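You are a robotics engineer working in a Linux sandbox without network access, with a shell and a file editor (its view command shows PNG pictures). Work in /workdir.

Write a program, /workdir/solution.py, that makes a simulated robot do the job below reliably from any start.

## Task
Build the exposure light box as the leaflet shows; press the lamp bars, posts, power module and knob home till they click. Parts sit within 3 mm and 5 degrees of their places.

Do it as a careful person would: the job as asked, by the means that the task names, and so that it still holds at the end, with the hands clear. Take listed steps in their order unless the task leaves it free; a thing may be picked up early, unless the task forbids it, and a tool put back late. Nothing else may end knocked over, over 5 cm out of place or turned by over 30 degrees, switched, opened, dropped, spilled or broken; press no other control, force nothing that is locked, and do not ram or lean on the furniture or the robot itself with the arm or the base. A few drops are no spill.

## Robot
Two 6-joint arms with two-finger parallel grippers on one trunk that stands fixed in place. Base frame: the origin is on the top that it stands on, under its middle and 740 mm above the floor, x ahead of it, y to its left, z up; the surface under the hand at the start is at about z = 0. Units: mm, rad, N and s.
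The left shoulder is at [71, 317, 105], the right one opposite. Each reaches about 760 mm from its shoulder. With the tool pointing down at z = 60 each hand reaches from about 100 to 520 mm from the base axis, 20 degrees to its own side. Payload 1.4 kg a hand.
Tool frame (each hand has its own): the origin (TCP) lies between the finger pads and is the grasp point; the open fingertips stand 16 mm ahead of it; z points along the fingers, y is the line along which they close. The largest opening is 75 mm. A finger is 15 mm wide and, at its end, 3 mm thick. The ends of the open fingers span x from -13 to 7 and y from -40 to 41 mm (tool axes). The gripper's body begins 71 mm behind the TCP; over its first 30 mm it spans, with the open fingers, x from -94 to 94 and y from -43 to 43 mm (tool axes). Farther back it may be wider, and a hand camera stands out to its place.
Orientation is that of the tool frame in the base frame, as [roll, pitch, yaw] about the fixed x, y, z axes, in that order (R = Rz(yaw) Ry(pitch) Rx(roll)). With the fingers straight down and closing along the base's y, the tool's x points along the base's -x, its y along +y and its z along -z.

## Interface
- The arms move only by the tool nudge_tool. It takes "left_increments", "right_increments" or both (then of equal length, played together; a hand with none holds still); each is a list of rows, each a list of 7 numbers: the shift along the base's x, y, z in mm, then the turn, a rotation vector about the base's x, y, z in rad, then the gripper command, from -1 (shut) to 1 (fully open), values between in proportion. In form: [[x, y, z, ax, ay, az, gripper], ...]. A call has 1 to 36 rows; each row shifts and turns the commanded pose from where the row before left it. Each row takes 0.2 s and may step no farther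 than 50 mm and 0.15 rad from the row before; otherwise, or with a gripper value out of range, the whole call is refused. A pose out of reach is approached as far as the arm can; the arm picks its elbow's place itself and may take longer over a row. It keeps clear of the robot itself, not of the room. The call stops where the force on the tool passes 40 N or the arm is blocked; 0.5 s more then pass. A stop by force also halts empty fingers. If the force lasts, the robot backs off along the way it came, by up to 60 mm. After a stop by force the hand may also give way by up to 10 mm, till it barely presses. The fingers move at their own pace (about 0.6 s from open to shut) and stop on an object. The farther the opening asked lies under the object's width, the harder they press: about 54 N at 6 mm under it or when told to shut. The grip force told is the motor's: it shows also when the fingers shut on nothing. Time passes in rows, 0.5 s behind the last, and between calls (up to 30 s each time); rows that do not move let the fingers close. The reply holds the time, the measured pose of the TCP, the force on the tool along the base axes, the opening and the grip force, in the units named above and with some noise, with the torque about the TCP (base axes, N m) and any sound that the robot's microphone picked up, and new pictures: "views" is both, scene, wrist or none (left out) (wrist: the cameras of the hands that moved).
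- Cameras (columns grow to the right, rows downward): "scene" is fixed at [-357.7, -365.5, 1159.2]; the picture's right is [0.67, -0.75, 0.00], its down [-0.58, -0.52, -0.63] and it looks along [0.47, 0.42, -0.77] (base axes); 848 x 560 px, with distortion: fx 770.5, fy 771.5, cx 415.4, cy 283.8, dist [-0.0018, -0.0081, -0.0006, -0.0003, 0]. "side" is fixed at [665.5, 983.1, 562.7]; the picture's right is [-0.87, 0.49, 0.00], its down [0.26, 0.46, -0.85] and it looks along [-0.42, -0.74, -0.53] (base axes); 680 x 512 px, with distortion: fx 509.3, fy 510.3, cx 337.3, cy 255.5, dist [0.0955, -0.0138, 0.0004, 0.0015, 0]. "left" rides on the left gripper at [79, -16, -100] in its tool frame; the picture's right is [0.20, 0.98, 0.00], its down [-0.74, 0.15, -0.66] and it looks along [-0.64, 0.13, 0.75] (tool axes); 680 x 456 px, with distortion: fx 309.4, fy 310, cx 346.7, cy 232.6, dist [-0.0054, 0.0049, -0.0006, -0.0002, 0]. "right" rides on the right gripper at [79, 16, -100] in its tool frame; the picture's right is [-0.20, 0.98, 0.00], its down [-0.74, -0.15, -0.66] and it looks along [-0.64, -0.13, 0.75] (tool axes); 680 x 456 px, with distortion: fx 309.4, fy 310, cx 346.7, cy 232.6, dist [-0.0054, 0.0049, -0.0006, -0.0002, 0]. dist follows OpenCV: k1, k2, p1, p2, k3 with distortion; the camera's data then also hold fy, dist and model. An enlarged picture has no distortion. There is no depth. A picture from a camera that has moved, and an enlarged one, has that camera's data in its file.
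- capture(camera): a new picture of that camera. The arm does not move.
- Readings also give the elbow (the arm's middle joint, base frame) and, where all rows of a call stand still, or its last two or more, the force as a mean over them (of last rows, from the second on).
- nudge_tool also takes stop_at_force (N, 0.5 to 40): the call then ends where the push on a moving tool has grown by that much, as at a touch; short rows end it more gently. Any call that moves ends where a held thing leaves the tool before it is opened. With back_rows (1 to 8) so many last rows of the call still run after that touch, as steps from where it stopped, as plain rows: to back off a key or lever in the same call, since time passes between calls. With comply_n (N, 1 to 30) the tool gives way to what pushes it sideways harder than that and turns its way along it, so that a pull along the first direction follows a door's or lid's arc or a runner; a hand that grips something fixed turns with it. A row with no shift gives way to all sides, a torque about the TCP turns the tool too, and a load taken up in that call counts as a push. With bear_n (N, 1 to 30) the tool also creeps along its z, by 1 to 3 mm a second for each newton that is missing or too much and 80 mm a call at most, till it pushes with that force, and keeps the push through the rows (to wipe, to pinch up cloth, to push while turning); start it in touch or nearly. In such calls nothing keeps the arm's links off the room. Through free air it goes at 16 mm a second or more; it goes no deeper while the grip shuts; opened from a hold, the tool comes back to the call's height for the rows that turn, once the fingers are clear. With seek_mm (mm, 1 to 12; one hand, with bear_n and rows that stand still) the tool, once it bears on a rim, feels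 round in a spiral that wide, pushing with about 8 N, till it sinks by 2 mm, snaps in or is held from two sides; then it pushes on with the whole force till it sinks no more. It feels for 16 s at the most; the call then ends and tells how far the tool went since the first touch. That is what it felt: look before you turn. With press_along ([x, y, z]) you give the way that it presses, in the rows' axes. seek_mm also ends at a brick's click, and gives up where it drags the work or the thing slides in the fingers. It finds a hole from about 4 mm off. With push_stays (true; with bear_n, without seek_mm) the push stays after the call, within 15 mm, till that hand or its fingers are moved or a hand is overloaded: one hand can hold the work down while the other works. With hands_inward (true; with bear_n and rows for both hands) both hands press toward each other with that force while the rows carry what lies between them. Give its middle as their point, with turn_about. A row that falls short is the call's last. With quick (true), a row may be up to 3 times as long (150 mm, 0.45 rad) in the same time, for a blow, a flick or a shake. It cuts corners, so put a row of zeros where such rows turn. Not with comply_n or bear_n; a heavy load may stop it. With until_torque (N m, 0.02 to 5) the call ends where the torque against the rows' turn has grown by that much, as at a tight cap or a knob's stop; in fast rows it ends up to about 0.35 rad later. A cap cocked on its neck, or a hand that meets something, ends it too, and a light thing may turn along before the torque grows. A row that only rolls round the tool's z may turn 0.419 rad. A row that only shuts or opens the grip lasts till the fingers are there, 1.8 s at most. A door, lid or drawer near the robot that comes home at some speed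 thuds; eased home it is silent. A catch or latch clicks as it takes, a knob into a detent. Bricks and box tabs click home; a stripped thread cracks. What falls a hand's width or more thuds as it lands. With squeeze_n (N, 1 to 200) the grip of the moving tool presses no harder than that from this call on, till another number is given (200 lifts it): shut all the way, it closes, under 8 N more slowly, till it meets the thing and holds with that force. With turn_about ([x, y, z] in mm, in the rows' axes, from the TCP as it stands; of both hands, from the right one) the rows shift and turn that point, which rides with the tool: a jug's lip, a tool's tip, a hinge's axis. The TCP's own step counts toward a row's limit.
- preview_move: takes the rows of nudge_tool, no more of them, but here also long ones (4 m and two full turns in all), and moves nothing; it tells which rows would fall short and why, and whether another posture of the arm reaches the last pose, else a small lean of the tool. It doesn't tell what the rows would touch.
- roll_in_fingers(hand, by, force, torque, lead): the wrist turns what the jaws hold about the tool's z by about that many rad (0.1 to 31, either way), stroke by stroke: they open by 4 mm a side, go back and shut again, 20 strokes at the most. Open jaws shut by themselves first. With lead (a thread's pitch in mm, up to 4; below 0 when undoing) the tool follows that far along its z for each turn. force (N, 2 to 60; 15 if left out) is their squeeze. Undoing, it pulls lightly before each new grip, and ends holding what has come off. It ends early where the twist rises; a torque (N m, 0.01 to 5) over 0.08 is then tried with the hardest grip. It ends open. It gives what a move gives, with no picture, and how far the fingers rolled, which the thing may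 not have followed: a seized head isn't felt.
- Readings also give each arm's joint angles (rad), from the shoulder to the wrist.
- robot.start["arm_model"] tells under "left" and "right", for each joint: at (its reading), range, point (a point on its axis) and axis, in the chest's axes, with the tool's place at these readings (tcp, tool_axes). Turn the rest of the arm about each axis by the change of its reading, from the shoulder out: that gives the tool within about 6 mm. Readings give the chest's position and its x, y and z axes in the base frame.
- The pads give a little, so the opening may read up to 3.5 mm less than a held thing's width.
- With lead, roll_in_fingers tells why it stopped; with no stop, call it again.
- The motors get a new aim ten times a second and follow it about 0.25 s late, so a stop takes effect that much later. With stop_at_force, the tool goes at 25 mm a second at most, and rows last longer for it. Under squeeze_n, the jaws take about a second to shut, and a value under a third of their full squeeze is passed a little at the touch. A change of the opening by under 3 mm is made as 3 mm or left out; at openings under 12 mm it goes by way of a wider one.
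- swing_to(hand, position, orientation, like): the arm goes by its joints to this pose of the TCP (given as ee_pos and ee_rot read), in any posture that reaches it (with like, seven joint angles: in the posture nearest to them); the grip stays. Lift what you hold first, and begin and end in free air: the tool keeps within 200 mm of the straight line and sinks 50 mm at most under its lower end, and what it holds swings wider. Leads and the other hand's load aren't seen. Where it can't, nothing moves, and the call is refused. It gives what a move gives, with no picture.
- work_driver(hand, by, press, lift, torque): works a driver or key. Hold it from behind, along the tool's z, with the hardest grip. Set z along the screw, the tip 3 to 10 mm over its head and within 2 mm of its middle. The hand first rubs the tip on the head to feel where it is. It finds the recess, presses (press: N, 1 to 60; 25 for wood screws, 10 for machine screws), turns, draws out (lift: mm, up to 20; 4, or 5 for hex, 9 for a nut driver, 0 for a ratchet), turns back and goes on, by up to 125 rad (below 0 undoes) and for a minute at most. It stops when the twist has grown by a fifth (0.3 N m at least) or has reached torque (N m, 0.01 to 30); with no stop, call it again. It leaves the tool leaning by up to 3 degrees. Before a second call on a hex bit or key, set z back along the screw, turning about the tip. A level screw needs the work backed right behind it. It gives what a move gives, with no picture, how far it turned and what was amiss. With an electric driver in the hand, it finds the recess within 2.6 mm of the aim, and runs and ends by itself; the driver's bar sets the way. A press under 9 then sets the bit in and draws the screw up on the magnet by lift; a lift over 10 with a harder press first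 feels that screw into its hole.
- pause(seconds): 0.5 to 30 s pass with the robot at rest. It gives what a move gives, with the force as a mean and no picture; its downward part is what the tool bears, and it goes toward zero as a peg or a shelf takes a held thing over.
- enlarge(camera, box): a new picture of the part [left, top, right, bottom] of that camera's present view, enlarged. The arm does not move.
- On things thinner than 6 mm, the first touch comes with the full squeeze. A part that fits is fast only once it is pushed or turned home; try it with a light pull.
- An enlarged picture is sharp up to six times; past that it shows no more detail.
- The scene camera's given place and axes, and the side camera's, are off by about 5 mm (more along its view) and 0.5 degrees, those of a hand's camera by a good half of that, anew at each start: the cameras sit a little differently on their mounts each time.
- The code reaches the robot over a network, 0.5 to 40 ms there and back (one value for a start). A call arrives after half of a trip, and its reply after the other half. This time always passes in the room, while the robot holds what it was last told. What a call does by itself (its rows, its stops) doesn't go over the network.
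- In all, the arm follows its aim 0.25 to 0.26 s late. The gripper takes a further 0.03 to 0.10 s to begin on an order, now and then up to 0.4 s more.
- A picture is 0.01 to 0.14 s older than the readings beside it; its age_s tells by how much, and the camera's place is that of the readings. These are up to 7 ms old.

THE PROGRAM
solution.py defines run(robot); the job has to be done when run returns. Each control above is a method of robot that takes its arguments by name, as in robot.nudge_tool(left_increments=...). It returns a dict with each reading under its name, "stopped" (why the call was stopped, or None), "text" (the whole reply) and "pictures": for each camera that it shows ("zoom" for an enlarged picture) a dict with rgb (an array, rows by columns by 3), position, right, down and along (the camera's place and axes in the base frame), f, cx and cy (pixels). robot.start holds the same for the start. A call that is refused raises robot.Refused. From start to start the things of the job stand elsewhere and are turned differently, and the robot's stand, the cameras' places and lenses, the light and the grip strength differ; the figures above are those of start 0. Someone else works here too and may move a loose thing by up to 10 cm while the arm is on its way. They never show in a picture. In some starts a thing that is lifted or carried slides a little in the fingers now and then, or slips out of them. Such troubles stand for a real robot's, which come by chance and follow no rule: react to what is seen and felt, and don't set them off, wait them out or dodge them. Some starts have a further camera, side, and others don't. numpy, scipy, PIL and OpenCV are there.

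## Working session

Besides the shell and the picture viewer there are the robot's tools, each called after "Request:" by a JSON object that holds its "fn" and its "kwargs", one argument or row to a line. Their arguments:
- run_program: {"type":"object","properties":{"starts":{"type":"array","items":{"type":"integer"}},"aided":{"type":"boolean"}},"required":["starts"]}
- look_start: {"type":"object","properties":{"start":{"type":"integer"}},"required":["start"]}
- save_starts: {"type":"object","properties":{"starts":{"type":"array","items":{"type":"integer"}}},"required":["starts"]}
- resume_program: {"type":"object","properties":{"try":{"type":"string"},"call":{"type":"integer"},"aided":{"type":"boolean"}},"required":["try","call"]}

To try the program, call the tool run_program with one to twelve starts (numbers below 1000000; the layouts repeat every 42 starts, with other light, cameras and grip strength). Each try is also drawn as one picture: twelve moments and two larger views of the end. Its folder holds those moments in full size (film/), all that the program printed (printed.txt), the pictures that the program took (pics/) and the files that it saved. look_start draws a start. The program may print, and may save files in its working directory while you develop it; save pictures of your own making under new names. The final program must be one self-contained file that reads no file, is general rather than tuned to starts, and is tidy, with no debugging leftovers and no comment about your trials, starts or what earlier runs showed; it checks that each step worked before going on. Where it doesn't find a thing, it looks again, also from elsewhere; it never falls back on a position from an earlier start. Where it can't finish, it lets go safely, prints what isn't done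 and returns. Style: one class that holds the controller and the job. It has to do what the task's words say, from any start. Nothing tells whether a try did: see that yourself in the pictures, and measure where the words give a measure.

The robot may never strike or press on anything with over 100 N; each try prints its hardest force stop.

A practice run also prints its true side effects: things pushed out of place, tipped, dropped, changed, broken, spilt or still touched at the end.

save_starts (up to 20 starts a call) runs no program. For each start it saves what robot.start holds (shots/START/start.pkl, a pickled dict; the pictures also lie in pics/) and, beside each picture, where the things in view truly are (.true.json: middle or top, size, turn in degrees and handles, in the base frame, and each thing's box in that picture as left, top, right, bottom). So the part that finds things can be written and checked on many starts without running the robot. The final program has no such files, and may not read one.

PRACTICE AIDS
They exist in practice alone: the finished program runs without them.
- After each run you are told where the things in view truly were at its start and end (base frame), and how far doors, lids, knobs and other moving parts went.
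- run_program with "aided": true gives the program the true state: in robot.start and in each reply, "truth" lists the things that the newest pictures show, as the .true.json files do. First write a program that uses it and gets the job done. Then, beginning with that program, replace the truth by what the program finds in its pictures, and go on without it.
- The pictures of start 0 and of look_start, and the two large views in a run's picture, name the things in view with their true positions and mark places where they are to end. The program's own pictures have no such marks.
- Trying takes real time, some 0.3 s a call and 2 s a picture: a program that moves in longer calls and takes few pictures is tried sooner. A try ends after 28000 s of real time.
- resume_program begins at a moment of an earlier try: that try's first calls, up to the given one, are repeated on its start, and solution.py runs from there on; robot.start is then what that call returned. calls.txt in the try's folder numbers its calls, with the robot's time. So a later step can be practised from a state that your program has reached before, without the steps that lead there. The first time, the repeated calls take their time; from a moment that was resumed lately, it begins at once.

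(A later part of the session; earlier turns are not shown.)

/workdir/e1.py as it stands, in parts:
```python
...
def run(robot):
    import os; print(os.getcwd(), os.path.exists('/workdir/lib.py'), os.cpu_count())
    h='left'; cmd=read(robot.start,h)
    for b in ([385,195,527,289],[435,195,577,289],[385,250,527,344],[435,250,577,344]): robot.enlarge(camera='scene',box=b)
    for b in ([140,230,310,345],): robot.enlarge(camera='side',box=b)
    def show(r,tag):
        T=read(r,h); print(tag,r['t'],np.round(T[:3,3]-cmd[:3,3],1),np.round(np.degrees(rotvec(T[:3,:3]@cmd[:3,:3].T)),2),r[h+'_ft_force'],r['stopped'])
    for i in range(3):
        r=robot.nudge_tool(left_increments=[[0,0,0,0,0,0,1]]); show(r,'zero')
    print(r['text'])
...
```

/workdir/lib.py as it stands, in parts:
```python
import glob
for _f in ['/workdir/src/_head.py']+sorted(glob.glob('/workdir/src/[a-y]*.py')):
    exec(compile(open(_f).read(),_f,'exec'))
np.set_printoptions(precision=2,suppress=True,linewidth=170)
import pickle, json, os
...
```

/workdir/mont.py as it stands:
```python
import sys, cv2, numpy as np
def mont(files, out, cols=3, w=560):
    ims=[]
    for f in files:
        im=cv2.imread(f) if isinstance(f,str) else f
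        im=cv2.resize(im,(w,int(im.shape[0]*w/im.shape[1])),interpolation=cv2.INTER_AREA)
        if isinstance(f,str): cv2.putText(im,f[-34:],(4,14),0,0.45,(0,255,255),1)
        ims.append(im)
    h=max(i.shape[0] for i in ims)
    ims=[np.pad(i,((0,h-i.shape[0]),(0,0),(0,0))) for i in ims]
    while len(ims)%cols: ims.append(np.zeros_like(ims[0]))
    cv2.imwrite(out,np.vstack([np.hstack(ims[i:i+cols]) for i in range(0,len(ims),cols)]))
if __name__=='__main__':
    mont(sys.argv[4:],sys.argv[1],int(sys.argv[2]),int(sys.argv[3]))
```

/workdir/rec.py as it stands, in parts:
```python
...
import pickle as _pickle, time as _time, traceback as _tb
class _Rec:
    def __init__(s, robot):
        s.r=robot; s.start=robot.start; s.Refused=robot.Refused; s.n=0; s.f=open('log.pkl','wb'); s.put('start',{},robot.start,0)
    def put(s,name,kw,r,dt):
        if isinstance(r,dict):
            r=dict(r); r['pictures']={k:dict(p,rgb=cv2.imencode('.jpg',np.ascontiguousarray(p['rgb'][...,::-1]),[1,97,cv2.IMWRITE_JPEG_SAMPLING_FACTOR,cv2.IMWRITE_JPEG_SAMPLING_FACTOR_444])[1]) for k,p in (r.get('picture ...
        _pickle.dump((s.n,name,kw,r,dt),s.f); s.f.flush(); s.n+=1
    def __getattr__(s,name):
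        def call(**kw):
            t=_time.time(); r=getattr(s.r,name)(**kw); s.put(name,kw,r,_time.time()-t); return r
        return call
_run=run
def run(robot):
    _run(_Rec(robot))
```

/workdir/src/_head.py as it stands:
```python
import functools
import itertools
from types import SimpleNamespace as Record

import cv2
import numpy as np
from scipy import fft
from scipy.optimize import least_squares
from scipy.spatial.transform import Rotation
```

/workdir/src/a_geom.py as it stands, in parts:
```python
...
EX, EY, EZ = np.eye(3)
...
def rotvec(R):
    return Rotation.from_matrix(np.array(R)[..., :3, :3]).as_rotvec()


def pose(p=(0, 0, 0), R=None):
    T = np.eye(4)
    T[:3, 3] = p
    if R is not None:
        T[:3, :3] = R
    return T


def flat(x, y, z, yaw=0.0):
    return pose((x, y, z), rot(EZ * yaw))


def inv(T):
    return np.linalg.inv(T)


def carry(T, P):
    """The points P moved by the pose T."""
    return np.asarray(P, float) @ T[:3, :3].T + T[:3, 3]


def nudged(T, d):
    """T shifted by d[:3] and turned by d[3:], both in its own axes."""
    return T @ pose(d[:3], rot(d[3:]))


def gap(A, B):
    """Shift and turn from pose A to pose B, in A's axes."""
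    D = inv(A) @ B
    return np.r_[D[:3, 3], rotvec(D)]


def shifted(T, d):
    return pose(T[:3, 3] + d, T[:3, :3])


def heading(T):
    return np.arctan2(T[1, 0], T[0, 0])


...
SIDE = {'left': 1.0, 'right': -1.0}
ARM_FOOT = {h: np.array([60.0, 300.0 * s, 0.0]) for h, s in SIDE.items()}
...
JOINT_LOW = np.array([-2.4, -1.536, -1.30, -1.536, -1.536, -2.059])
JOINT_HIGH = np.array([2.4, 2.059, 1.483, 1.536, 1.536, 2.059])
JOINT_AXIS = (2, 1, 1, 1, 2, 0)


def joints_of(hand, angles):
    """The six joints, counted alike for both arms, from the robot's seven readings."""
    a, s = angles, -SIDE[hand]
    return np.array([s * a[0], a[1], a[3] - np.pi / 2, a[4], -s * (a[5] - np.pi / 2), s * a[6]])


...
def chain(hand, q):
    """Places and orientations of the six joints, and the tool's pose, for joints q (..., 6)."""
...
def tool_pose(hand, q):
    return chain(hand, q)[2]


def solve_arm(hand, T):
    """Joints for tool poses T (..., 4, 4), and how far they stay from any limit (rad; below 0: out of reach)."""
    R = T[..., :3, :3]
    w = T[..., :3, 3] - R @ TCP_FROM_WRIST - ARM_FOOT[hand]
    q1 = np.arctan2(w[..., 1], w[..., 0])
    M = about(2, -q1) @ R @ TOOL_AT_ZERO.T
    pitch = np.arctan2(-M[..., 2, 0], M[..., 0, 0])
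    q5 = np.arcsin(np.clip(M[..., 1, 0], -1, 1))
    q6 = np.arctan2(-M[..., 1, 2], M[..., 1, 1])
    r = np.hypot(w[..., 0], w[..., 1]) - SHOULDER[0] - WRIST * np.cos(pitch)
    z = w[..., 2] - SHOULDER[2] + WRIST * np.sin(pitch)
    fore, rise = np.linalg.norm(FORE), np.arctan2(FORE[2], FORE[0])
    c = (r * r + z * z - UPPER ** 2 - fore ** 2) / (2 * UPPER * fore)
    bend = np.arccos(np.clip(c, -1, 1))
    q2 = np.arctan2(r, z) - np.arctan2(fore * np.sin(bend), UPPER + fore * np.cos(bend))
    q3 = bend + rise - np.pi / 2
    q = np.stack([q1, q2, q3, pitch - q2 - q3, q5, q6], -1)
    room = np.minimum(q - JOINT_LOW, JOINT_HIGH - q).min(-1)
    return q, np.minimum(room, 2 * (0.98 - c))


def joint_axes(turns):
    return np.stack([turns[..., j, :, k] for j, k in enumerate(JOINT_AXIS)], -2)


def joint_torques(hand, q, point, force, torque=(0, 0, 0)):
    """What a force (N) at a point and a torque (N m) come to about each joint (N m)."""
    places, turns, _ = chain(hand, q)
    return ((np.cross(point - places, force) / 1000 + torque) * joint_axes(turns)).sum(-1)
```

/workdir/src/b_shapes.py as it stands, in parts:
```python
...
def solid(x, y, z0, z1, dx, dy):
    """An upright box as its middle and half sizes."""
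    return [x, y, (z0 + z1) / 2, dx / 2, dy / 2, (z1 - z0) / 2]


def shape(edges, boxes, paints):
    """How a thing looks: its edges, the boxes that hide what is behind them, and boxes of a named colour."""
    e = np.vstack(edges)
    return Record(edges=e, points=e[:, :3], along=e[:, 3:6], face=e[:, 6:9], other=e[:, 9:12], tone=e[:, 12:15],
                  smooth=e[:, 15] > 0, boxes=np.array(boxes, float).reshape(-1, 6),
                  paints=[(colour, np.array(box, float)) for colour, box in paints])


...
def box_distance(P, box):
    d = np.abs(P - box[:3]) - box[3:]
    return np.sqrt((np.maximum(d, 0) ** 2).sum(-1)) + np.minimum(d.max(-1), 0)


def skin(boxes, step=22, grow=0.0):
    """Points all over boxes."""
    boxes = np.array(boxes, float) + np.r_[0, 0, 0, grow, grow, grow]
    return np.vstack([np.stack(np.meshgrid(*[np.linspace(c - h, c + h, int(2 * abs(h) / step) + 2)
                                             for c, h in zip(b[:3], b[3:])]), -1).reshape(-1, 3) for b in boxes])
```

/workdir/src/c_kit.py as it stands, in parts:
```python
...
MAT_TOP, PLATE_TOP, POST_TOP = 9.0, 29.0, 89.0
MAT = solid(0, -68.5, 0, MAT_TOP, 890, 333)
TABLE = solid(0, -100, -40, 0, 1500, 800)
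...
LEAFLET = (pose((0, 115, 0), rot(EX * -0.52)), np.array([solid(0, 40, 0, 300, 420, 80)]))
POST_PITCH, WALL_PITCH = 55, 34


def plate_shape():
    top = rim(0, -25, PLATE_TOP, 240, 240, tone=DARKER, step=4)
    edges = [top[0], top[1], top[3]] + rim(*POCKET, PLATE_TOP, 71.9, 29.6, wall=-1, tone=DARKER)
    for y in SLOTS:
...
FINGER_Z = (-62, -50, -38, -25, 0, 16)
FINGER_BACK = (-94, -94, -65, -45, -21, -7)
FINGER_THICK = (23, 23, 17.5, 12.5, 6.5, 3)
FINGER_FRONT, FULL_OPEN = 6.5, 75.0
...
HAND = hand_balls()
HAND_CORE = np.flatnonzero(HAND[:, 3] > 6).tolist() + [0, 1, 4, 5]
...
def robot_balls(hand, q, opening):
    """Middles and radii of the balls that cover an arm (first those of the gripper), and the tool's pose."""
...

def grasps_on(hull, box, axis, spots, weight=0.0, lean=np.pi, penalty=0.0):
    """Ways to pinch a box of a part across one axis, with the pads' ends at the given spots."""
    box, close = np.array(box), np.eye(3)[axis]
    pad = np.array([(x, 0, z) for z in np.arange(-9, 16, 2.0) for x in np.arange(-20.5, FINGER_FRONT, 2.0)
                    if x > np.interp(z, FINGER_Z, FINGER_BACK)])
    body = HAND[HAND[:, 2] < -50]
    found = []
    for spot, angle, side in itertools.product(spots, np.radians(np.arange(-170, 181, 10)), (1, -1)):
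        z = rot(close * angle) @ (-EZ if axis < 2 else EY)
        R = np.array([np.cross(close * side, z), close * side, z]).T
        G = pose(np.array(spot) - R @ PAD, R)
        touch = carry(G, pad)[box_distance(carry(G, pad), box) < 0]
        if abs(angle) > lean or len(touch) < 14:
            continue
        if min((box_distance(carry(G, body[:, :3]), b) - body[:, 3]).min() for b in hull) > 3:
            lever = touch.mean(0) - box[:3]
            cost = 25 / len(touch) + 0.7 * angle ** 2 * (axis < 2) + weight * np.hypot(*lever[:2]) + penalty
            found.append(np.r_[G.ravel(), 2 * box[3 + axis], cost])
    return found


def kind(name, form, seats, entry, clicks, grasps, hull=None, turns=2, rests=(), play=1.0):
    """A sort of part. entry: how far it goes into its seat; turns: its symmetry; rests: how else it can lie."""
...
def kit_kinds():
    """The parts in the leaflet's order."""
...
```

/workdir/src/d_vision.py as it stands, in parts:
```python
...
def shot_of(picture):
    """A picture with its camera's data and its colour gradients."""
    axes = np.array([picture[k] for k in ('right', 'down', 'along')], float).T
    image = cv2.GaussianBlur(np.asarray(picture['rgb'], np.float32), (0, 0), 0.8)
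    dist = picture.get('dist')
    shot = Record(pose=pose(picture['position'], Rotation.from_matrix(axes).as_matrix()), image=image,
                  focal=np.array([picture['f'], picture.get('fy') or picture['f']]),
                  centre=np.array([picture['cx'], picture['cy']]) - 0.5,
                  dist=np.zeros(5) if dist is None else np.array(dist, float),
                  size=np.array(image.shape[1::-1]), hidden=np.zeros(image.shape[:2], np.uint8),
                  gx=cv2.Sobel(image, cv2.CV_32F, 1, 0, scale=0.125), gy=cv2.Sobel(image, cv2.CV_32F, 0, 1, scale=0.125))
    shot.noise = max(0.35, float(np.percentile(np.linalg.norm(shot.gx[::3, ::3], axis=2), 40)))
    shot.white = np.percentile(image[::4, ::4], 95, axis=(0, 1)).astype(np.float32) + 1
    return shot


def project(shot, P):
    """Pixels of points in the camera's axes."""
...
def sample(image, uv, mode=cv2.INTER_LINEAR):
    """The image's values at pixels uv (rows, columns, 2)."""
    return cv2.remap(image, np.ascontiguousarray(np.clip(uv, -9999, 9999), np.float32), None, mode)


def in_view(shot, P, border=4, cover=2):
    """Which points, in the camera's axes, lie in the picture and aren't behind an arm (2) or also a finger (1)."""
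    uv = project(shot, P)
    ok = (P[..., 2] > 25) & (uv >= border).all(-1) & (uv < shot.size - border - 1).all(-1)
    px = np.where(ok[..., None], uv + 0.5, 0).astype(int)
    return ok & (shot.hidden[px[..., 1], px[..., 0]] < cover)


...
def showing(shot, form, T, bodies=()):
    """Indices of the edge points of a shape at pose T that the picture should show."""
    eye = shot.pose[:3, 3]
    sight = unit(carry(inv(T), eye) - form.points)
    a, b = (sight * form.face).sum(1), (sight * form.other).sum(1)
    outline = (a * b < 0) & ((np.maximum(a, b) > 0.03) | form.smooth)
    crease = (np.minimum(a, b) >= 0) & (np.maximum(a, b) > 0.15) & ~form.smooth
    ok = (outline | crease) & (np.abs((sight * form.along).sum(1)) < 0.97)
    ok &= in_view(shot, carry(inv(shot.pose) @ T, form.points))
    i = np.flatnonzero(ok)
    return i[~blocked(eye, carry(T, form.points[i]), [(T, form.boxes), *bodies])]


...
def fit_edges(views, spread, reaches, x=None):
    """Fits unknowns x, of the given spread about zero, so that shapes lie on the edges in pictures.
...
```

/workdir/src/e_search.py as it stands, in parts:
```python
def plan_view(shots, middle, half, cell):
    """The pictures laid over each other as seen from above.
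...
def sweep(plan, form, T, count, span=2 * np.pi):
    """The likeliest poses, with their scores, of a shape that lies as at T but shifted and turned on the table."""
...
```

```bash
cd /workdir && python3 - <<'EOF'
p='/workdir/src/a_geom.py'; s=open(p).read()
s=s[:s.index('def joint_axes')]+'''def joint_axes(turns):
    return np.stack([turns[..., j, :, k] for j, k in enumerate(JOINT_AXIS)], -2)


def jacobian(hand, q, point=(0, 0, 0)):
    """Shift (mm) and turn per radian of each joint, in the robot's axes, of a point given in tool axes."""
    places, turns, T = chain(hand, q)
    axes = joint_axes(turns)
    return np.c_[np.cross(axes, carry(T, point) - places), axes].T


def own_weight(q):
    """The torque (N m) that the arm's weight puts on each joint."""
    places, turns, T = chain('left', q)
    middles = (places + np.concatenate([places[..., 1:, :], T[..., None, :3, 3]], -2)) / 2
    beyond = np.triu(np.ones((6, 6))) * LINK_WEIGHT
    levers = beyond @ middles - beyond.sum(1)[:, None] * places
    return (np.cross(levers / 1000, -EZ) * joint_axes(turns)).sum(-1)


def true_joints(q, error):
    """Where joints that read q truly stand, given their offsets and their sag per N m."""
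    return q + error[:6] + error[6:12] * own_weight(q + error[:6])


def read_joints(q, error):
    guess = 2 * q - true_joints(q, error)
    return guess + q - true_joints(guess, error)


def paced(hand, corners, pace):
    """Joints row by row along a path of straight pieces, at most pace mm a row, eased at both ends."""
    fine = np.vstack([np.linspace(a, b, 24) for a, b in zip(corners, corners[1:])])
    T = tool_pose(hand, fine)
    turn = np.linalg.norm(rotvec(inv(T[:-1]) @ T[1:]), axis=1)
    step = np.maximum(np.linalg.norm(np.diff(T[:, :3, 3], axis=0), axis=1), 330 * turn)
    run = np.r_[0, np.cumsum(np.maximum(step, 220 * np.abs(np.diff(fine, axis=0)).max(1)) + 1e-9)]
    n = int(run[-1] / pace + min(1.9, 4 * run[-1] / pace)) + 1
    speed = np.minimum(np.minimum(np.arange(n), np.arange(n)[::-1]) * 0.35 + 0.35, 1)
    at = np.cumsum(speed) / speed.sum() * run[-1]
    return np.stack([np.interp(at, run, joint) for joint in fine.T], 1)
'''
s=s.replace("JOINT_AXIS = (2, 1, 1, 1, 2, 0)\n","""JOINT_AXIS = (2, 1, 1, 1, 2, 0)
LINK_WEIGHT = np.array([0.0, 13.7, 9.8, 4.5, 3.5, 7.4])
STIFFNESS = np.array([80.0, 80, 80, 10, 10, 10])
FRICTION_LAG = np.array([0.005, 0.006, 0.009, 0.008, 0.008, 0.006])
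# Expected errors of an arm: joint offsets, sag per N m, and the shift and turn of its camera.
ARM_SPREAD = np.r_[[0.03] * 6, 1e-4, 0.003, 0.003, [0.008] * 3, [3.0] * 3, [0.006] * 3]
""").replace("2 * (0.98 - c)","2 * (0.995 - c)")
open(p,'w').write(s)
p='/workdir/src/c_kit.py'; s=open(p).read()
s=s.replace("POST_PITCH, WALL_PITCH = 55, 34\n","""POST_PITCH, WALL_PITCH = 55, 34
PLATE = solid(0, -25, 0, PLATE_TOP, 240, 240)
BACK_WALL = solid(0, 340, 0, 1500, 3000, 100)
MAST = np.array([solid(0, 0, 0, 45, 88, 56), solid(0, 0, 0, 45, 56, 88), solid(0, 0, 0, 100, 68, 68),
                 solid(-100, 0, 100, 900, 250, 50), solid(-100, 0, 560, 900, 250, 160)])
""")
s=s.replace("def grasps_on",'''def finger_boxes(opening):
    """The fingers as stacks of boxes in tool axes."""
    z = np.array([16, 11, 5, -2, -10, -20, -32, -45, -62])
    back, thick = (np.interp((z[1:] + z[:-1]) / 2 - 1, FINGER_Z, v) for v in (FINGER_BACK, FINGER_THICK))
    return np.array([solid((b + FINGER_FRONT) / 2, side * (opening + t + 0.6) / 2, low, high + 0.6,
                           FINGER_FRONT - b + 2, t + 1)
                     for side in (-1, 1) for b, t, low, high in zip(back, thick, z[1:], z)])


def grasps_on''')
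open(p,'w').write(s)
p='/workdir/src/d_vision.py'; s=open(p).read()
s=s.replace("hidden=np.zeros(image.shape[:2], np.uint8),","hidden=np.zeros(image.shape[:2], np.uint8), bodies=[],").replace("[(T, form.boxes), *bodies])]","[(T, form.boxes), *shot.bodies, *bodies])]")
open(p,'w').write(s)
p='/workdir/lib.py'; s=open(p).read()
s='''import glob
_src=''.join(open(f).read() for f in ['/workdir/src/_head.py']+sorted(glob.glob('/workdir/src/[a-y]*.py')))
open('/tmp/all.py','w').write(_src); exec(compile(_src,'/tmp/all.py','exec'))
'''+s[s.index('np.set_printoptions'):]
open(p,'w').write(s)
EOF
cat > src/m_class.py <<'EOF'


# ---------------------------------------------------------------- the controller and the job


class LightBoxBuilder:
    """Drives the two arms and builds the box. Poses are in kit axes, and joints are true ones unless called read."""

    def __init__(self, robot):
        self.robot = robot
        self.random = np.random.default_rng(1)
        self.plate, self.kinds = plate_shape(), kit_kinds()
        self.stand = np.eye(4)
        self.fixtures = [(np.eye(4), np.array([solid(0, 0, -40, 100, 3000, 3000), solid(800, 0, 0, 270, 600, 3000)]))]
        self.parts, self.sightings, self.heard = [], [], ''
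        self.arms = {hand: Record(name=hand, error=np.zeros(18), band=FRICTION_LAG.copy(), bias=np.zeros(6),
                                  way=np.zeros(6), grip=1.0, part=None, hold=None) for hand in SIDE}
        self.absorb(robot.start)
        self.cameras = {name: shot_of(picture) for name, picture in robot.start['pictures'].items()}
        for name, camera in self.cameras.items():
            camera.mount = inv(self.arms[name].read_pose) @ camera.pose if name in SIDE else camera.pose
        for arm in self.arms.values():
            arm.aim = arm.read.copy()

    # ------------------------------------------------------------ readings

    def absorb(self, reply):
        """Takes in a reply. The tool's pose is read more finely than the joints, so it refines them."""
        weight = np.r_[[15.0] * 3, [2000.0] * 3]
        for hand, arm in self.arms.items():
            arm.read_pose = pose(reply[hand + '_ee_pos'], Rotation.from_euler('xyz', reply[hand + '_ee_rot']).as_matrix())
            q = joints_of(hand, reply[hand + '_joint angles'])
            J = jacobian(hand, q) * weight[:, None]
            miss = motion(tool_pose(hand, q), arm.read_pose) * weight
            arm.read = q + np.linalg.solve(J.T @ J + np.eye(6) * 700 ** 2, J.T @ miss)
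            arm.force, arm.opening = np.array(reply[hand + '_ft_force']), reply[hand + '_opening']
        self.heard += reply['text']

    def joints(self, arm):
        return true_joints(arm.read, arm.error)

    def tool(self, arm, q=None):
        return self.stand @ tool_pose(arm.name, self.joints(arm) if q is None else q)

    def solve(self, arm, T):
        """Joints for tool poses, and their room to the limits."""
        q, room = solve_arm(arm.name, inv(self.stand) @ T)
        read = q - arm.error[:6]
        return q, np.minimum(room, np.minimum(read - JOINT_LOW, JOINT_HIGH - read).min(-1))

    def other(self, arm):
        return next(a for a in self.arms.values() if a is not arm)

    # ------------------------------------------------------------ moving

    def send(self, arm, aims, **how):
        """Plays joint commands as rows of tool increments. Gives the reason if the robot stopped them."""
        rows, last = [], arm.aim
        for aim in np.clip(aims, JOINT_LOW, JOINT_HIGH):
            d = motion(tool_pose(arm.name, last), tool_pose(arm.name, aim))
            n = int(max(np.linalg.norm(d[:3]) / 49, np.linalg.norm(d[3:]) / 0.148)) + 1
            rows += [np.r_[d / n, arm.grip].tolist()] * n
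            last = aim
        arm.aim = last
        for i in range(0, len(rows), 36):
            reply = self.robot.nudge_tool(**{arm.name + '_increments': rows[i:i + 36]}, **how)
            self.absorb(reply)
            if reply['stopped']:
                arm.aim, arm.bias, arm.way = arm.read.copy(), np.zeros(6), np.zeros(6)
                return reply['stopped']
        return None

    def follow(self, arm, path, rest=1, free=True):
        """Goes along joints given row by row, leading each joint by its friction. In free air, learns that lead."""
        goals, aims, way, last = read_joints(np.asarray(path), arm.error), [], arm.way, arm.read
        for goal in goals:
            moving = np.abs(goal - last) > 3e-4
            way, last = np.where(moving, np.sign(goal - last), way), np.where(moving, goal, last)
            aims.append(last + arm.bias + way * arm.band)
        stopped = self.send(arm, aims + aims[-1:] * rest)
        if stopped:
            raise RuntimeError(f'the {arm.name} arm was stopped: {stopped}')
        if free:
            short = np.clip(last - arm.read, -0.04, 0.04)
            band = np.clip(arm.band + np.clip(0.25 * way * short, -0.001, 0.001) * (way * arm.way < 0), 0.001, 0.05)
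            arm.bias, arm.band = arm.bias + short - way * (band - arm.band), band
        arm.way = way

    def straight(self, arm, T, pace=20, **how):
        """Moves the tool in a straight line."""
        start = self.tool(arm)
        d = gap(start, T)
        n = int(np.linalg.norm(d[:3]) / 8 + np.linalg.norm(d[3:]) / 0.05) + 1
        q, room = self.solve(arm, np.array([nudged(start, d * k / n) for k in range(1, n + 1)]))
        if room.min() < -0.06:
            raise RuntimeError(f'a pose is out of reach of the {arm.name} arm')
        self.follow(arm, paced(arm.name, [self.joints(arm), *q], pace), **how)

    def settle(self, arm, T, within=0.4, tries=6):
        """Brings the tool to a pose in free air, as exactly as asked."""
        for _ in range(tries):
            d = gap(self.tool(arm), T)
            if max(np.linalg.norm(d[:3]), 80 * np.linalg.norm(d[3:])) < within:
                return
            self.straight(arm, T)

    def fingers(self, arm, opening, rows=3, **how):
        arm.grip = float(np.clip(2 * opening / FULL_OPEN - 1, -1, 1))
        self.send(arm, [arm.aim] * rows, **how)

    # ------------------------------------------------------------ keeping clear

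    def bodies(self, *without):
        """All that stands about, as (pose, boxes)."""
        lying = [(p.pose, p.kind.hull) for p in self.parts if p.pose is not None and not any(p is w for w in without)]
        return [*self.fixtures, (self.stand, MAST), *lying]

    def balls(self, arm, q=None, opening=None):
        middles, radii, T = robot_balls(arm.name, self.joints(arm) if q is None else q,
                                        arm.opening if opening is None else opening)
        return carry(self.stand, middles), radii, self.stand @ T

    def clearance(self, arm, q, opening, bodies, load=None, alone=False):
        """For each row of joints, the least distance of the arm and its load (points in tool axes) from anything."""
        P, r, T = self.balls(arm, q, opening)
        foot = slice(len(HAND), len(HAND) + 6)
        room = ball_distance(P[:, HAND_CORE], r[HAND_CORE], P[:, foot], r[foot]) - 5
        Q, s, _ = self.balls(self.other(arm))
        near = np.r_[len(HAND), len(HAND) + 1] if alone else np.r_[HAND_CORE, len(HAND):len(s)]
        moving = np.r_[:len(HAND), len(HAND) + 2:len(r)]
        P, r = P[:, moving], r[moving]
        if load is not None:
            P = np.concatenate([P, load @ np.swapaxes(T[:, :3, :3], 1, 2) + T[:, None, :3, 3]], 1)
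            r = np.r_[r, np.ones(len(load))]
        return np.min([room, ball_distance(P, r, Q[near], s[near]) - 5, body_distance(P, r, bodies)], 0)

    def route(self, arm, goal, alone=False):
        """A clear path by the joints to the goal, as its corners, or None."""
        start, bodies = self.joints(arm), self.bodies(arm.part)
        load = None if arm.part is None else carry(arm.hold, arm.part.kind.skin)
        check = lambda q: self.clearance(arm, q, arm.opening, bodies, load, alone)
        ends = np.minimum(check(np.array([start, goal])), 25) - 2
        paths = [[start, goal]]
        for scale in np.geomspace(0.1, 0.9, 240):
            detour = self.random.normal(size=(2, 6)) * (0.4, 0.5, 0.5, 0.5, 0.4, 0.4) - (0, 1, 0.2, 0, 0, 0)
            via = start + np.outer(np.sort(self.random.beta(0.5, 0.5, 2)), goal - start) + scale * detour
            paths.append([start, *np.clip(via, JOINT_LOW + 0.15, JOINT_HIGH - 0.1), goal])
        for corners in sorted(paths, key=lambda c: np.linalg.norm(np.diff(c, axis=0), axis=1).sum()):
            q = np.vstack([np.linspace(a, b, int(np.abs(b - a).max() / 0.04) + 2) for a, b in zip(corners, corners[1:])])
            gone = np.abs(q[:, None] - np.array([start, goal])).max(2)
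            need = np.minimum((ends + 100 * gone).min(1), 25)
            if (check(q[2::5]) > need[2::5]).all() and (check(q) > need).all():
                return corners
        return None

    def travel(self, arm, goal, rest=1):
        """Takes the arm to the given joints round all things, after moving the other arm off if need be."""
        corners = self.route(arm, goal)
        if corners is None and self.route(arm, goal, alone=True) is not None:
            self.park(self.other(arm))
            corners = self.route(arm, goal)
        if corners is None:
            raise RuntimeError(f'no clear way for the {arm.name} arm')
        self.follow(arm, paced(arm.name, corners, 44 if arm.part is None else 34), rest)

    def park(self, arm, swing=1.2):
        """Draws the arm up and back, swung out to its own side."""
        goal = np.array([SIDE[arm.name] * swing, -0.6, 0.1, 1.4, 0, 0])
        corners = self.route(arm, goal)
        if corners is not None and np.abs(goal - self.joints(arm)).max() > 0.1:
            self.follow(arm, paced(arm.name, corners, 44))
EOF
cat > src/n_look.py <<'EOF'

    # ------------------------------------------------------------ looking

    def eye(self, name, q=None):
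        """The pose of a camera."""
        if name not in SIDE:
            return self.stand @ self.cameras[name].mount
        return self.tool(self.arms[name], q) @ nudged(self.cameras[name].mount, self.arms[name].error[12:])

    def mask(self, shot, name, depth=np.inf):
        """Notes in a shot what the robot hides, as far as it is nearer than depth."""
        shot.hidden[:], shot.bodies = 0, []
        for arm in self.arms.values():
            P, r, T = self.balls(arm)
            boxes = finger_boxes(arm.opening)
            shot.bodies.append((T, boxes))
            for finger in np.split(boxes, 2):
                corners = carry(inv(shot.pose) @ T, skin(finger, 999, 1.5))
                if corners[:, 2].min() > 5:
                    cv2.fillConvexPoly(shot.hidden, cv2.convexHull(project(shot, corners).astype(np.int32)), 1)
            P = carry(inv(shot.pose), P)
            solid_part = np.r_[HAND[:, 4] == 0, np.ones(len(r) - len(HAND), bool)]
            for i in np.flatnonzero(solid_part & (P[:, 2] > 1.5 * r + 10) & (P[:, 2] < depth + r)
                                    & (np.abs(P[:, :2]).max(1) < 2 * P[:, 2])):
                size = int(shot.focal[0] * (r[i] + 3) / P[i, 2])
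                cv2.circle(shot.hidden, project(shot, P[i]).astype(int).tolist(), size, 2, -1)

    def picture(self, name, around=None):
        """A new shot, enlarged to the given points if they take up little of the view."""
        camera, eye, depth, box = self.cameras[name], self.eye(name), np.inf, None
        if around is not None:
            P = carry(inv(eye), around)
            uv, depth = np.clip(project(camera, P), 0, camera.size), P[:, 2].mean()
            half = camera.size / 2 * max((np.ptp(uv, axis=0) / camera.size).max(), 1 / 5)
            middle = np.clip((uv.min(0) + uv.max(0)) / 2, half, camera.size - half)
            if half[0] < 0.4 * camera.size[0]:
                box = np.r_[middle - half, middle + half].round().astype(int).tolist()
        if box:
            shot = shot_of(self.robot.enlarge(camera=name, box=box)['pictures']['zoom'])
        else:
            shot = shot_of(self.robot.capture(camera=name)['pictures'][name])
        shot.name, shot.pose, shot.white = name, eye, camera.white
        self.mask(shot, name, depth)
        return shot

    def fit_plate(self, shot, guesses):
        """The best fit of the plate from several guesses: its support, its pose as seen, and that pose's covariance."""
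        fits = []
        for T in guesses:
            scale = shot.focal[0] / np.linalg.norm(shot.pose[:3, 3] - T[:3, 3])
            for reaches in (np.maximum(np.array([14, 9, 5, 3]) * scale, 2.5), (3, 2, 2)):
                C = inv(shot.pose) @ T
                view = (shot, self.plate, showing(shot, self.plate, T), lambda x: nudged(C, x))
                x, covariance, (share,) = fit_edges([view], [25, 25, 25, 0.06, 0.06, 0.08], reaches)
                T = nudged(T, x)
            fits.append((share * min(1, len(view[2]) / len(self.plate.points) / 0.6), T, covariance))
        return max(fits, key=lambda fit: fit[0])

    def balance(self, shot, T):
        """Takes the plate's top as the camera's white."""
        P = carry(inv(shot.pose) @ T, skin([solid(x, -25, PLATE_TOP, PLATE_TOP, 10, 220) for x in (-88, 88)], 10))
        P = P[in_view(shot, P, cover=1)]
        if len(P):
            shot.white[:] = np.percentile(sample(shot.image, project(shot, P)[None])[0], 65, axis=0)

    def find_plate(self):
        """Finds the base plate roughly, from any camera, and sets the kit's axes by it."""
        best = (0, None)
        for swings in ((1.2, 1.2), (0.1, 0.1), (-0.4, 0.7), (0.7, -0.4), (1.9, 1.9)):
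            for arm, swing in zip(self.arms.values(), swings):
                arm.grip = -0.7
                self.park(arm, swing)
            for name in sorted(self.cameras, key=lambda n: n in SIDE):
                shot = self.picture(name)
                found = sweep(plan_view([shot], (450, 0), (480, 800), 5), self.plate, np.eye(4), 4)
                best = max(best, self.fit_plate(shot, [T for _, T in found])[:2], key=lambda fit: fit[0])
                if best[0] > 0.75:
                    break
            if best[0] > 0.75:
                break
        if best[0] < 0.5:
            raise RuntimeError('the base plate was not found')
        self.stand = inv(flat(*best[1][:2, 3], 0, heading(best[1])))
        self.fixtures = [(np.eye(4), np.array([box])) for box in (TABLE, MAT, BACK_WALL, PLATE)] + [LEAFLET]

    def vantage(self, arm, points, worth, room=30):
        """The clear posture from which the hand's camera sees the points best, and how good it is.

        worth gives that from the postures, from which points each sees, and from the lines of sight to them.
        """
        camera, now = self.cameras[arm.name], self.joints(arm)
        camera.pose = self.eye(arm.name)
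        self.mask(camera, arm.name, 150)
        toward = carry(inv(self.stand), points) - ARM_FOOT[arm.name]
        q = self.random.uniform((-0.7, -0.8, -0.9, 0.2, -0.9, -1.8), (0.7, 1.2, 1.0, 1.42, 0.9, 1.8), (6000, 6))
        q[:, 0] = np.clip(q[:, 0] + self.random.choice(np.arctan2(toward[:, 1], toward[:, 0]), len(q)), -2.2, 2.2)
        C = self.eye(arm.name, q).astype(np.float32)
        sight = points.astype(np.float32) - C[:, None, :3, 3]
        score = worth(q, in_view(camera, sight @ C[:, :3, :3], 15, 1), sight)
        best = np.argsort(-score * np.exp(-0.08 * np.abs(q - now).max(1)))[:250]
        clear = self.clearance(arm, q[best], arm.opening, self.bodies(), alone=True) > room
        return (q[best[clear][0]], score[best[clear][0]]) if clear.any() else (now, 0.0)

    def sight_plate(self, arm):
        """Looks at the plate from a posture unlike the earlier ones, and refits the arms' errors. Gives the shot."""
        before = [s.read for s in self.sightings if s.arm is arm]
        spots = skin([solid(0, -25, PLATE_TOP, PLATE_TOP, 270, 270)], 70)[::2]

        def worth(q, seen, sight):
            far = np.linalg.norm(sight.mean(1), axis=1)
            novel = np.min([np.linalg.norm((q - b) * (1, 1, 1, 1.5, 1.5, 0.7), axis=1) for b in before] or [1], 0)
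            return seen.mean(1) ** 3 * -sight[:, 0, 2] / far / np.maximum(far, 300) * np.minimum(novel, 2.0) ** 1.5

        self.travel(arm, self.vantage(arm, spots, worth, 45 if len(before) < 2 else 25)[0], rest=2)
        shot = self.picture(arm.name, spots * (1.25, 1.25, 1) if len(before) > 1 else None)
        found = sweep(plan_view([shot], (0, -25), (280, 280), 5), self.plate, np.eye(4), 3, 0.4)
        share, T, covariance = self.fit_plate(shot, [np.eye(4)] + [T for _, T in found])
        trace('sight', arm.name, share, gap(np.eye(4), T) * [1, 1, 1, 57, 57, 57], arm.read)
        if share < 0.62:
            return None
        self.balance(shot, T)
        shot.pose = inv(T) @ shot.pose
        lever = np.stack([gap(shot.pose, nudged(np.eye(4), d) @ shot.pose) / 1e-4 for d in np.eye(6) * 1e-4], 1)
        doubt = lever @ covariance @ lever.T * 0.3 + np.diag(np.r_[[0.4] * 3, [0.002] * 3] ** 2)
        self.sightings.append(Record(arm=arm, read=arm.read, eye=shot.pose, weight=inv(np.linalg.cholesky(doubt))))
        self.refit()
        return shot

    def refit(self):
        """Fits the robot's stand and the errors of both arms to all sightings of the plate."""
        spread = np.r_[1.0, 1.0, 0.002, ARM_SPREAD, ARM_SPREAD]

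        def unpack(u):
            x = u * spread
            return flat(x[0], x[1], 0, x[2]) @ self.stand, dict(zip(SIDE, np.split(x[3:], 2)))

        def misses(u):
            stand, errors = unpack(u)
            out = [gap(self.rough, inv(stand))[[0, 1, 5]] / (15, 15, 0.012), u[3:]]
            for hand, error in errors.items():
                own = [s for s in self.sightings if s.arm.name == hand]
                if own:
                    eyes = stand @ tool_pose(hand, true_joints(np.array([s.read for s in own]), error))
                    eyes = eyes @ nudged(self.cameras[hand].mount, error[12:])
                    out += [s.weight @ d for s, d in zip(own, gap(np.array([s.eye for s in own]), eyes))]
            return np.concatenate(out)

        start = np.concatenate([np.zeros(3)] + [arm.error for arm in self.arms.values()]) / spread
        fit = least_squares(misses, start, loss='soft_l1', f_scale=2.5, max_nfev=25)
        self.stand, errors = unpack(fit.x)
        for hand, error in errors.items():
            self.arms[hand].error = error
        trace('  refit rms', np.sqrt(np.mean(fit.fun[39:] ** 2)), inv(self.stand)[:2, 3], np.degrees(-heading(self.stand)))

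    def calibrate(self):
        """Learns where the hands and all cameras truly are against the plate. Gives the shots taken."""
        self.rough, shots = inv(self.stand), []
        for arm in sorted(self.arms.values(), key=lambda a: np.linalg.norm(carry(self.stand, ARM_FOOT[a.name]))):
            good = (shot for shot in (self.sight_plate(arm) for _ in range(14)) if shot)
            own = list(itertools.islice(good, 8))
            if len(own) < 4:
                raise RuntimeError(f'the {arm.name} camera does not make out the plate')
            shots += own
            trace(arm.name, np.degrees(arm.error[:6]), np.degrees(arm.error[6:12]), arm.error[12:15], np.degrees(arm.error[15:]), 'band', arm.band * 1000)
            self.park(arm)
        for name in [n for n in self.cameras if n not in SIDE]:
            shot = self.picture(name, skin([PLATE], 999, 50))
            found = sweep(plan_view([shot], (0, -25), (220, 220), 4), self.plate, np.eye(4), 2, 0.05)
            share, T, _ = self.fit_plate(shot, [T for _, T in found])
            given = shot.pose
            view = (shot, self.plate, showing(shot, self.plate, T), lambda x: inv(nudged(given, x)))
            x = fit_edges([view], [5, 5, 10, 0.01, 0.01, 0.01], (3, 2), gap(given, inv(T) @ given))[0]
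            trace(name, share, x * [1, 1, 1, 57, 57, 57])
            if share > 0.5:
                self.balance(shot, T)
                self.cameras[name].mount = nudged(self.cameras[name].mount, x)
            else:
                del self.cameras[name]
        return shots

    def scan(self, shots, points, most):
        """Adds shots from the hands until the points on the table have all been seen well."""
        def quality(seen, sight):
            far = np.linalg.norm(sight, axis=-1)
            return seen * (sight[..., 2] / far) ** 2 * np.minimum(400 / far, 1.2)

        def lacking():
            got = sum(quality(in_view(s, carry(inv(s.pose), points), cover=1), points - s.pose[:3, 3]) for s in shots)
            return np.exp(-2.0 * got) * np.ones(len(points))

        for _ in range(most):
            need = lacking()
            worth = lambda q, seen, sight: (1 - np.exp(-2.0 * quality(seen, sight))) @ need / len(points)
            (q, gain), arm = max(((self.vantage(arm, points, worth), arm) for arm in self.arms.values()
                                  if arm.part is None), key=lambda option: option[0][1])
            trace('scan', arm.name, gain, need.mean(), need.max())
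            if gain < 0.02:
                break
            self.travel(arm, q, rest=2)
            shots.append(self.picture(arm.name))
        return shots

    def overview(self):
        """Enlarged shots of the whole table from the fixed cameras."""
        tiles = [skin([solid(x, -170, 0, 0, 460, 600)], 999) for x in (-400, 0, 400)]
        return [self.picture(name, tile) for name in self.cameras if name not in SIDE for tile in tiles]

    def table_points(self):
        """Points over the part of the table that the arms can reach."""
        P = skin([solid(0, -170, 0, 0, 1400, 600)], 60)[::2]
        far = np.min([np.linalg.norm(P - carry(self.stand, foot), axis=1) for foot in ARM_FOOT.values()], 0)
        return P[(far < 740) & (far > 90) & (box_distance(P, np.array(PLATE)) > 1)]
EOF
python3 - <<'EOF'
p='/workdir/src/a_geom.py'; s=open(p).read()
s=s.replace('''    D = inv(A) @ B
    return np.r_[D[:3, 3], rotvec(D)]
''','''    D = inv(A) @ B
    return np.concatenate([D[..., :3, 3], rotvec(D)], -1)


def motion(A, B):
    """Shift and turn from pose A to pose B, in the axes that both are given in."""
    return np.r_[B[:3, 3] - A[:3, 3], rotvec(B[:3, :3] @ A[:3, :3].T)]
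''')
open(p,'w').write(s)
p='/workdir/src/b_shapes.py'; s=open(p).read()
s=s.replace('def skin(','''def body_distance(P, r, bodies, beyond=60.0):
    """For each row of balls (middles P, radii r), the least distance from bodies, given as (pose, boxes)."""
    least = np.full(P.shape[:-1], beyond)
    r = np.broadcast_to(r, least.shape)
    for T, boxes in bodies:
        middles, halves = carry(T, boxes[:, :3]), boxes[:, 3:] @ np.abs(T[:3, :3]).T
        near = P[..., 2] - r < (middles + halves)[:, 2].max() + beyond
        local = carry(inv(T), P[near])
        least[near] = np.min([least[near]] + [box_distance(local, box) - r[near] for box in boxes], 0)
    return least.min(-1)


def ball_distance(P, r, Q, s):
    """For each row, the least distance between two sets of balls."""
    square = (P * P).sum(-1)[..., None] + (Q * Q).sum(-1)[..., None, :] - 2 * P @ np.swapaxes(Q, -1, -2)
    return (np.sqrt(np.maximum(square, 0)) - r[:, None] - s).min((-1, -2))


def skin(''')
open(p,'w').write(s)
p='/workdir/rec.py'; s=open(p).read()
s=s.replace("class _Rec:","""_R=None
np.set_printoptions(precision=2,suppress=True,linewidth=220)
_tf=open('trace.txt','w')
def trace(*a):
    print(f'[{_R.n-1} t{_R.t:.0f} c{_time.process_time():.0f}]',*[round(float(v),2) if isinstance(v,(float,np.floating)) else v for v in a],file=_tf,flush=True)
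class _Rec:""").replace("s.n=0;","s.n=0; s.t=0; s.truth=None;").replace("            r=dict(r);","            s.t=r.get('t',s.t); s.truth=r.get('truth') or s.truth\n            r=dict(r);").replace("    _run(_Rec(robot))","    global _R\n    _R=_Rec(robot); _run(_R)")
open(p,'w').write(s)
EOF
cat > e4.py <<'EOF'


def slim(s):
    d={k:v for k,v in vars(s).items() if k not in('gx','gy')}; d['image']=cv2.imencode('.png',(s.image*200).astype(np.uint16))[1]; d['hidden']=cv2.imencode('.png',s.hidden)[1]; return d
def run(robot):
    b=LightBoxBuilder(robot)
    b.find_plate(); trace('plate',inv(b.stand)[:2,3],np.degrees(-heading(b.stand)))
    b.fixtures.append((np.eye(4),np.array([solid(0,-100,0,90,1500,800)])))
    shots=b.calibrate(); shots+=b.overview(); b.scan(shots,b.table_points(),10)
    import pickle; pickle.dump(dict(shots=[slim(s) for s in shots],stand=b.stand,sight=[(s.arm.name,s.read,s.eye,s.weight) for s in b.sightings],mounts={k:c.mount for k,c in b.cameras.items()},white={k:c.white for k,c in b.cameras.items()},arms={k:vars(a) for k,a in b.arms.items()}),open('survey.pkl','wb'))
EOF
cat > mk.sh <<'EOF'
#!/bin/bash
# mk.sh main.py  -> dev build with recorder
cd /workdir; cat src/_head.py src/[a-y]*.py $1 rec.py > solution.py; python3 -m py_compile solution.py
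EOF
chmod +x mk.sh; ./mk.sh e4.py
```

```text
(no output)
```

Request:
{"fn": "run_program", "kwargs": {
  "starts": [0],
  "aided": true
}}

```text
start 0: the program crashed; ended at 22 s after 29 calls; force stops 0; side effects: none; picture: runs/007_start0/film.png
truly, at the start (base frame, mm): short wall middle [350.0, 527.0, 41.0], turned -103.0 degrees; short wall middle [383.0, 519.0, 41.0], turned -103.0 degrees; long wall middle [416.0, 512.0, 41.0], turned -103.0 degrees; long wall middle [449.0, 504.0, 41.0], turned -103.0 degrees; glass top middle [564.0, 477.0, 17.0], turned -103.0 degrees; pressure lid middle [458.0, -57.0, 28.0], turned -103.0 degrees; lamp bar middle [132.0, -9.0, 8.0], turned 121.0 degrees; lamp bar middle [273.0, -10.0, 17.0], turned -103.0 degrees; lamp bar middle [316.0, -19.0, 17.0], turned -103.0 degrees; lamp bar middle [273.0, -234.0, 13.0], turned 9.0 degrees; corner post middle [229.0, -148.0, 52.0], turned -103.0 degrees; corner post middle [283.0, -161.0, 52.0], turned -103.0 degrees; corner post middle [336.0, -173.0, 52.0], turned -103.0 degrees; corner post middle [390.0, -185.0, 52.0], turned -103.0 degrees; power module middle [313.0, 294.0, 21.0], turned -103.0 degrees; timer knob middle [153.0, 132.0, 10.0], turned 31.0 degrees
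truly, at the end (base frame, mm): short wall middle [350.0, 527.0, 41.0], turned -103.0 degrees; short wall middle [383.0, 519.0, 41.0], turned -103.0 degrees; long wall middle [416.0, 512.0, 41.0], turned -103.0 degrees; long wall middle [449.0, 504.0, 41.0], turned -103.0 degrees; glass top middle [564.0, 477.0, 17.0], turned -103.0 degrees; pressure lid middle [458.0, -57.0, 28.0], turned -103.0 degrees; lamp bar middle [132.0, -9.0, 8.0], turned 121.0 degrees; lamp bar middle [273.0, -10.0, 17.0], turned -103.0 degrees; lamp bar middle [316.0, -19.0, 17.0], turned -103.0 degrees; lamp bar middle [273.0, -234.0, 13.0], turned 9.0 degrees; corner post middle [229.0, -148.0, 52.0], turned -103.0 degrees; corner post middle [283.0, -161.0, 52.0], turned -103.0 degrees; corner post middle [336.0, -173.0, 52.0], turned -103.0 degrees; corner post middle [390.0, -185.0, 52.0], turned -103.0 degrees; power module middle [313.0, 294.0, 21.0], turned -103.0 degrees; timer knob middle [153.0, 132.0, 10.0], turned 31.0 degrees
Traceback (most recent call last):
  File "solution.py", line 1148, in run
    _R=_Rec(robot); _run(_R)
                    ~~~~^^^^
  File "solution.py", line 1122, in run
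    shots=b.calibrate(); shots+=b.overview(); b.scan(shots,b.table_points(),10)
  File "solution.py", line 1063, in calibrate
    raise RuntimeError(f'the {arm.name} camera does not make out the plate')
RuntimeError: the left camera does not make out the plate
```

```bash
cd /workdir; cat $(ls -d runs/* | tail -1)/trace.txt
```

```text
[1 t0 c3] plate [478.25 192.48] -102.8
[3 t4 c3] sight left 0.28 [-258.29  -72.17   -8.43    3.48    1.1     2.95] [ 1.01  0.39 -0.16  1.34  0.01  1.  ]
[5 t5 c3] sight left 0.26 [-265.23  -85.74   -1.61    1.28    0.59    2.31] [ 1.01  0.39 -0.16  1.34  0.01  1.  ]
[7 t7 c4] sight left 0.25 [-280.52  -77.83    9.95   -4.13   -2.18   -3.12] [ 1.01  0.39 -0.16  1.34  0.01  1.  ]
[9 t8 c4] sight left 0.3 [-251.97  -65.76  -11.      6.58    3.58    7.82] [ 1.01  0.39 -0.16  1.34  0.01  1.  ]
[11 t10 c4] sight left 0.3 [-251.75  -61.8   -13.03    7.04    3.26    7.18] [ 1.01  0.39 -0.16  1.34  0.01  1.  ]
[13 t11 c4] sight left 0.27 [-266.83  -88.74   -0.07    0.79    0.42    2.09] [ 1.01  0.39 -0.16  1.34  0.01  1.  ]
[15 t12 c5] sight left 0.26 [-266.57  -87.52   -0.69    0.99    0.51    2.23] [ 1.01  0.39 -0.16  1.34  0.01  1.  ]
[17 t14 c5] sight left 0.28 [-258.74  -73.13   -7.98    3.3     0.95    2.73] [ 1.01  0.39 -0.16  1.34  0.01  1.  ]
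[19 t15 c5] sight left 0.28 [-258.79  -74.1    -7.5     3.12    1.01    2.83] [ 1.01  0.39 -0.16  1.34  0.01  1.  ]
[21 t16 c5] sight left 0.25 [-279.02  -74.26    8.19   -3.98   -2.     -2.85] [ 1.01  0.39 -0.16  1.34  0.01  1.  ]
[23 t18 c5] sight left 0.27 [-258.55  -74.04   -7.52    3.09    1.12    2.88] [ 1.01  0.39 -0.16  1.34  0.01  1.  ]
[25 t19 c6] sight left 0.29 [-252.02  -65.28  -11.22    6.58    3.37    7.43] [ 1.01  0.39 -0.16  1.34  0.01  1.  ]
[27 t20 c6] sight left 0.25 [-262.6   -80.61   -4.2     2.04    0.71    2.37] [ 1.01  0.39 -0.16  1.34  0.01  1.  ]
[29 t22 c6] sight left 0.27 [-264.06  -83.32   -2.84    1.65    0.59    2.28] [ 1.01  0.39 -0.16  1.34  0.01  1.  ]
```

```bash
cd /workdir && cat >> lib.py <<'EOF'
def trace(*a): print(*[round(float(v),2) if isinstance(v,(float,np.floating)) else v for v in a])
def builder(start):
    return LightBoxBuilder(Record(start=start))
EOF
cat > t11.py <<'EOF'
from lib import *
import time
st,th=shots(0); b=builder(st); a=b.arms['left']; goal=np.array([1.2,-0.6,0.1,1.4,0,0])
q=np.linspace(b.joints(a),goal,10); print(b.clearance(a,q,75,b.bodies())); print(b.clearance(a,q,75,[]))
t=time.time(); print(b.route(a,goal),time.time()-t)
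EOF
python3 t11.py
```

```text
[-5.01 21.23 24.13 24.89 24.93 24.23 22.83 20.72 17.94 14.52]
[60. 60. 60. 60. 60. 60. 60. 60. 60. 60.]
None 0.44653749465942383
```

```bash
cd /workdir && cat > ed.py <<'EOF'
import glob
def sub(name,*pairs):
    p=glob.glob(f'/workdir/src/{name}*.py')[0] if not name.endswith('.py') else '/workdir/'+name
    s=open(p).read()
    for a,b in zip(pairs[::2],pairs[1::2]):
        assert s.count(a)==1,(s.count(a),a)
        s=s.replace(a,b)
    open(p,'w').write(s)
def method(name,meth,text):
    """replace a whole def (method or function)"""
    import re
    p=glob.glob(f'/workdir/src/{name}*.py')[0]; s=open(p).read()
    m=re.search(r'^( *)def %s\(.*?(?=\n+(?:\1(?:def |# ---|@)|\S)|\n*\Z)'%meth,s,re.S|re.M); assert m,meth
    open(p,'w').write(s[:m.start()]+text.strip('\n')+s[m.end():])
EOF
python3 - <<'EOF'
from ed import *
sub('m_',"""        ends = np.minimum(check(np.array([start, goal])), 25) - 2
""","""        ends = check(np.array([start, goal])) - 2
""","""        for corners in sorted(paths, key=lambda c: np.linalg.norm(np.diff(c, axis=0), axis=1).sum()):
""","""        paths.sort(key=lambda corners: np.linalg.norm(np.diff(corners, axis=0), axis=1).sum())
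        for margin, corners in itertools.product((25, 12, 4), paths):
""","np.minimum((ends + 100 * gone).min(1), 25)","np.minimum((np.minimum(ends, margin) + 4 * margin * gone).min(1), margin)","solid(0, 0, -40, 100, 3000","solid(0, 0, -40, 80, 3000")
sub('n_',"worth, 45 if len(before) < 2 else 25)","worth, 45)","self.vantage(arm, points, worth), arm)","self.vantage(arm, points, worth, 45), arm)")
sub('e4.py',"0,90,1500","0,70,1500")
EOF
./mk.sh e4.py
```

```text
(no output)
```

Request:
{"fn": "run_program", "kwargs": {
  "starts": [0],
  "aided": true
}}

```text
start 0: the program ran to its end; ended at 114 s after 71 calls; force stops 0; side effects: uv side1 is still touched; picture: runs/008_start0/film.png
truly, at the start (base frame, mm): short wall middle [350.0, 527.0, 41.0], turned -103.0 degrees; short wall middle [383.0, 519.0, 41.0], turned -103.0 degrees; long wall middle [416.0, 512.0, 41.0], turned -103.0 degrees; long wall middle [449.0, 504.0, 41.0], turned -103.0 degrees; glass top middle [564.0, 477.0, 17.0], turned -103.0 degrees; pressure lid middle [458.0, -57.0, 28.0], turned -103.0 degrees; lamp bar middle [132.0, -9.0, 8.0], turned 121.0 degrees; lamp bar middle [273.0, -10.0, 17.0], turned -103.0 degrees; lamp bar middle [316.0, -19.0, 17.0], turned -103.0 degrees; lamp bar middle [273.0, -234.0, 13.0], turned 9.0 degrees; corner post middle [229.0, -148.0, 52.0], turned -103.0 degrees; corner post middle [283.0, -161.0, 52.0], turned -103.0 degrees; corner post middle [336.0, -173.0, 52.0], turned -103.0 degrees; corner post middle [390.0, -185.0, 52.0], turned -103.0 degrees; power module middle [313.0, 294.0, 21.0], turned -103.0 degrees; timer knob middle [153.0, 132.0, 10.0], turned 31.0 degrees
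truly, at the end (base frame, mm): short wall middle [350.0, 527.0, 41.0], turned -103.0 degrees; short wall middle [383.0, 519.0, 41.0], turned -103.0 degrees; long wall middle [416.0, 512.0, 41.0], turned -103.0 degrees; long wall middle [451.0, 502.0, 43.0], turned -103.0 degrees; glass top middle [564.0, 477.0, 17.0], turned -103.0 degrees; pressure lid middle [458.0, -57.0, 28.0], turned -103.0 degrees; lamp bar middle [132.0, -9.0, 8.0], turned 121.0 degrees; lamp bar middle [273.0, -10.0, 17.0], turned -103.0 degrees; lamp bar middle [316.0, -19.0, 17.0], turned -103.0 degrees; lamp bar middle [273.0, -234.0, 13.0], turned 9.0 degrees; corner post middle [229.0, -148.0, 52.0], turned -103.0 degrees; corner post middle [283.0, -161.0, 52.0], turned -103.0 degrees; corner post middle [336.0, -173.0, 52.0], turned -103.0 degrees; corner post middle [390.0, -185.0, 52.0], turned -103.0 degrees; power module middle [313.0, 294.0, 21.0], turned -103.0 degrees; timer knob middle [153.0, 132.0, 10.0], turned 31.0 degrees
```

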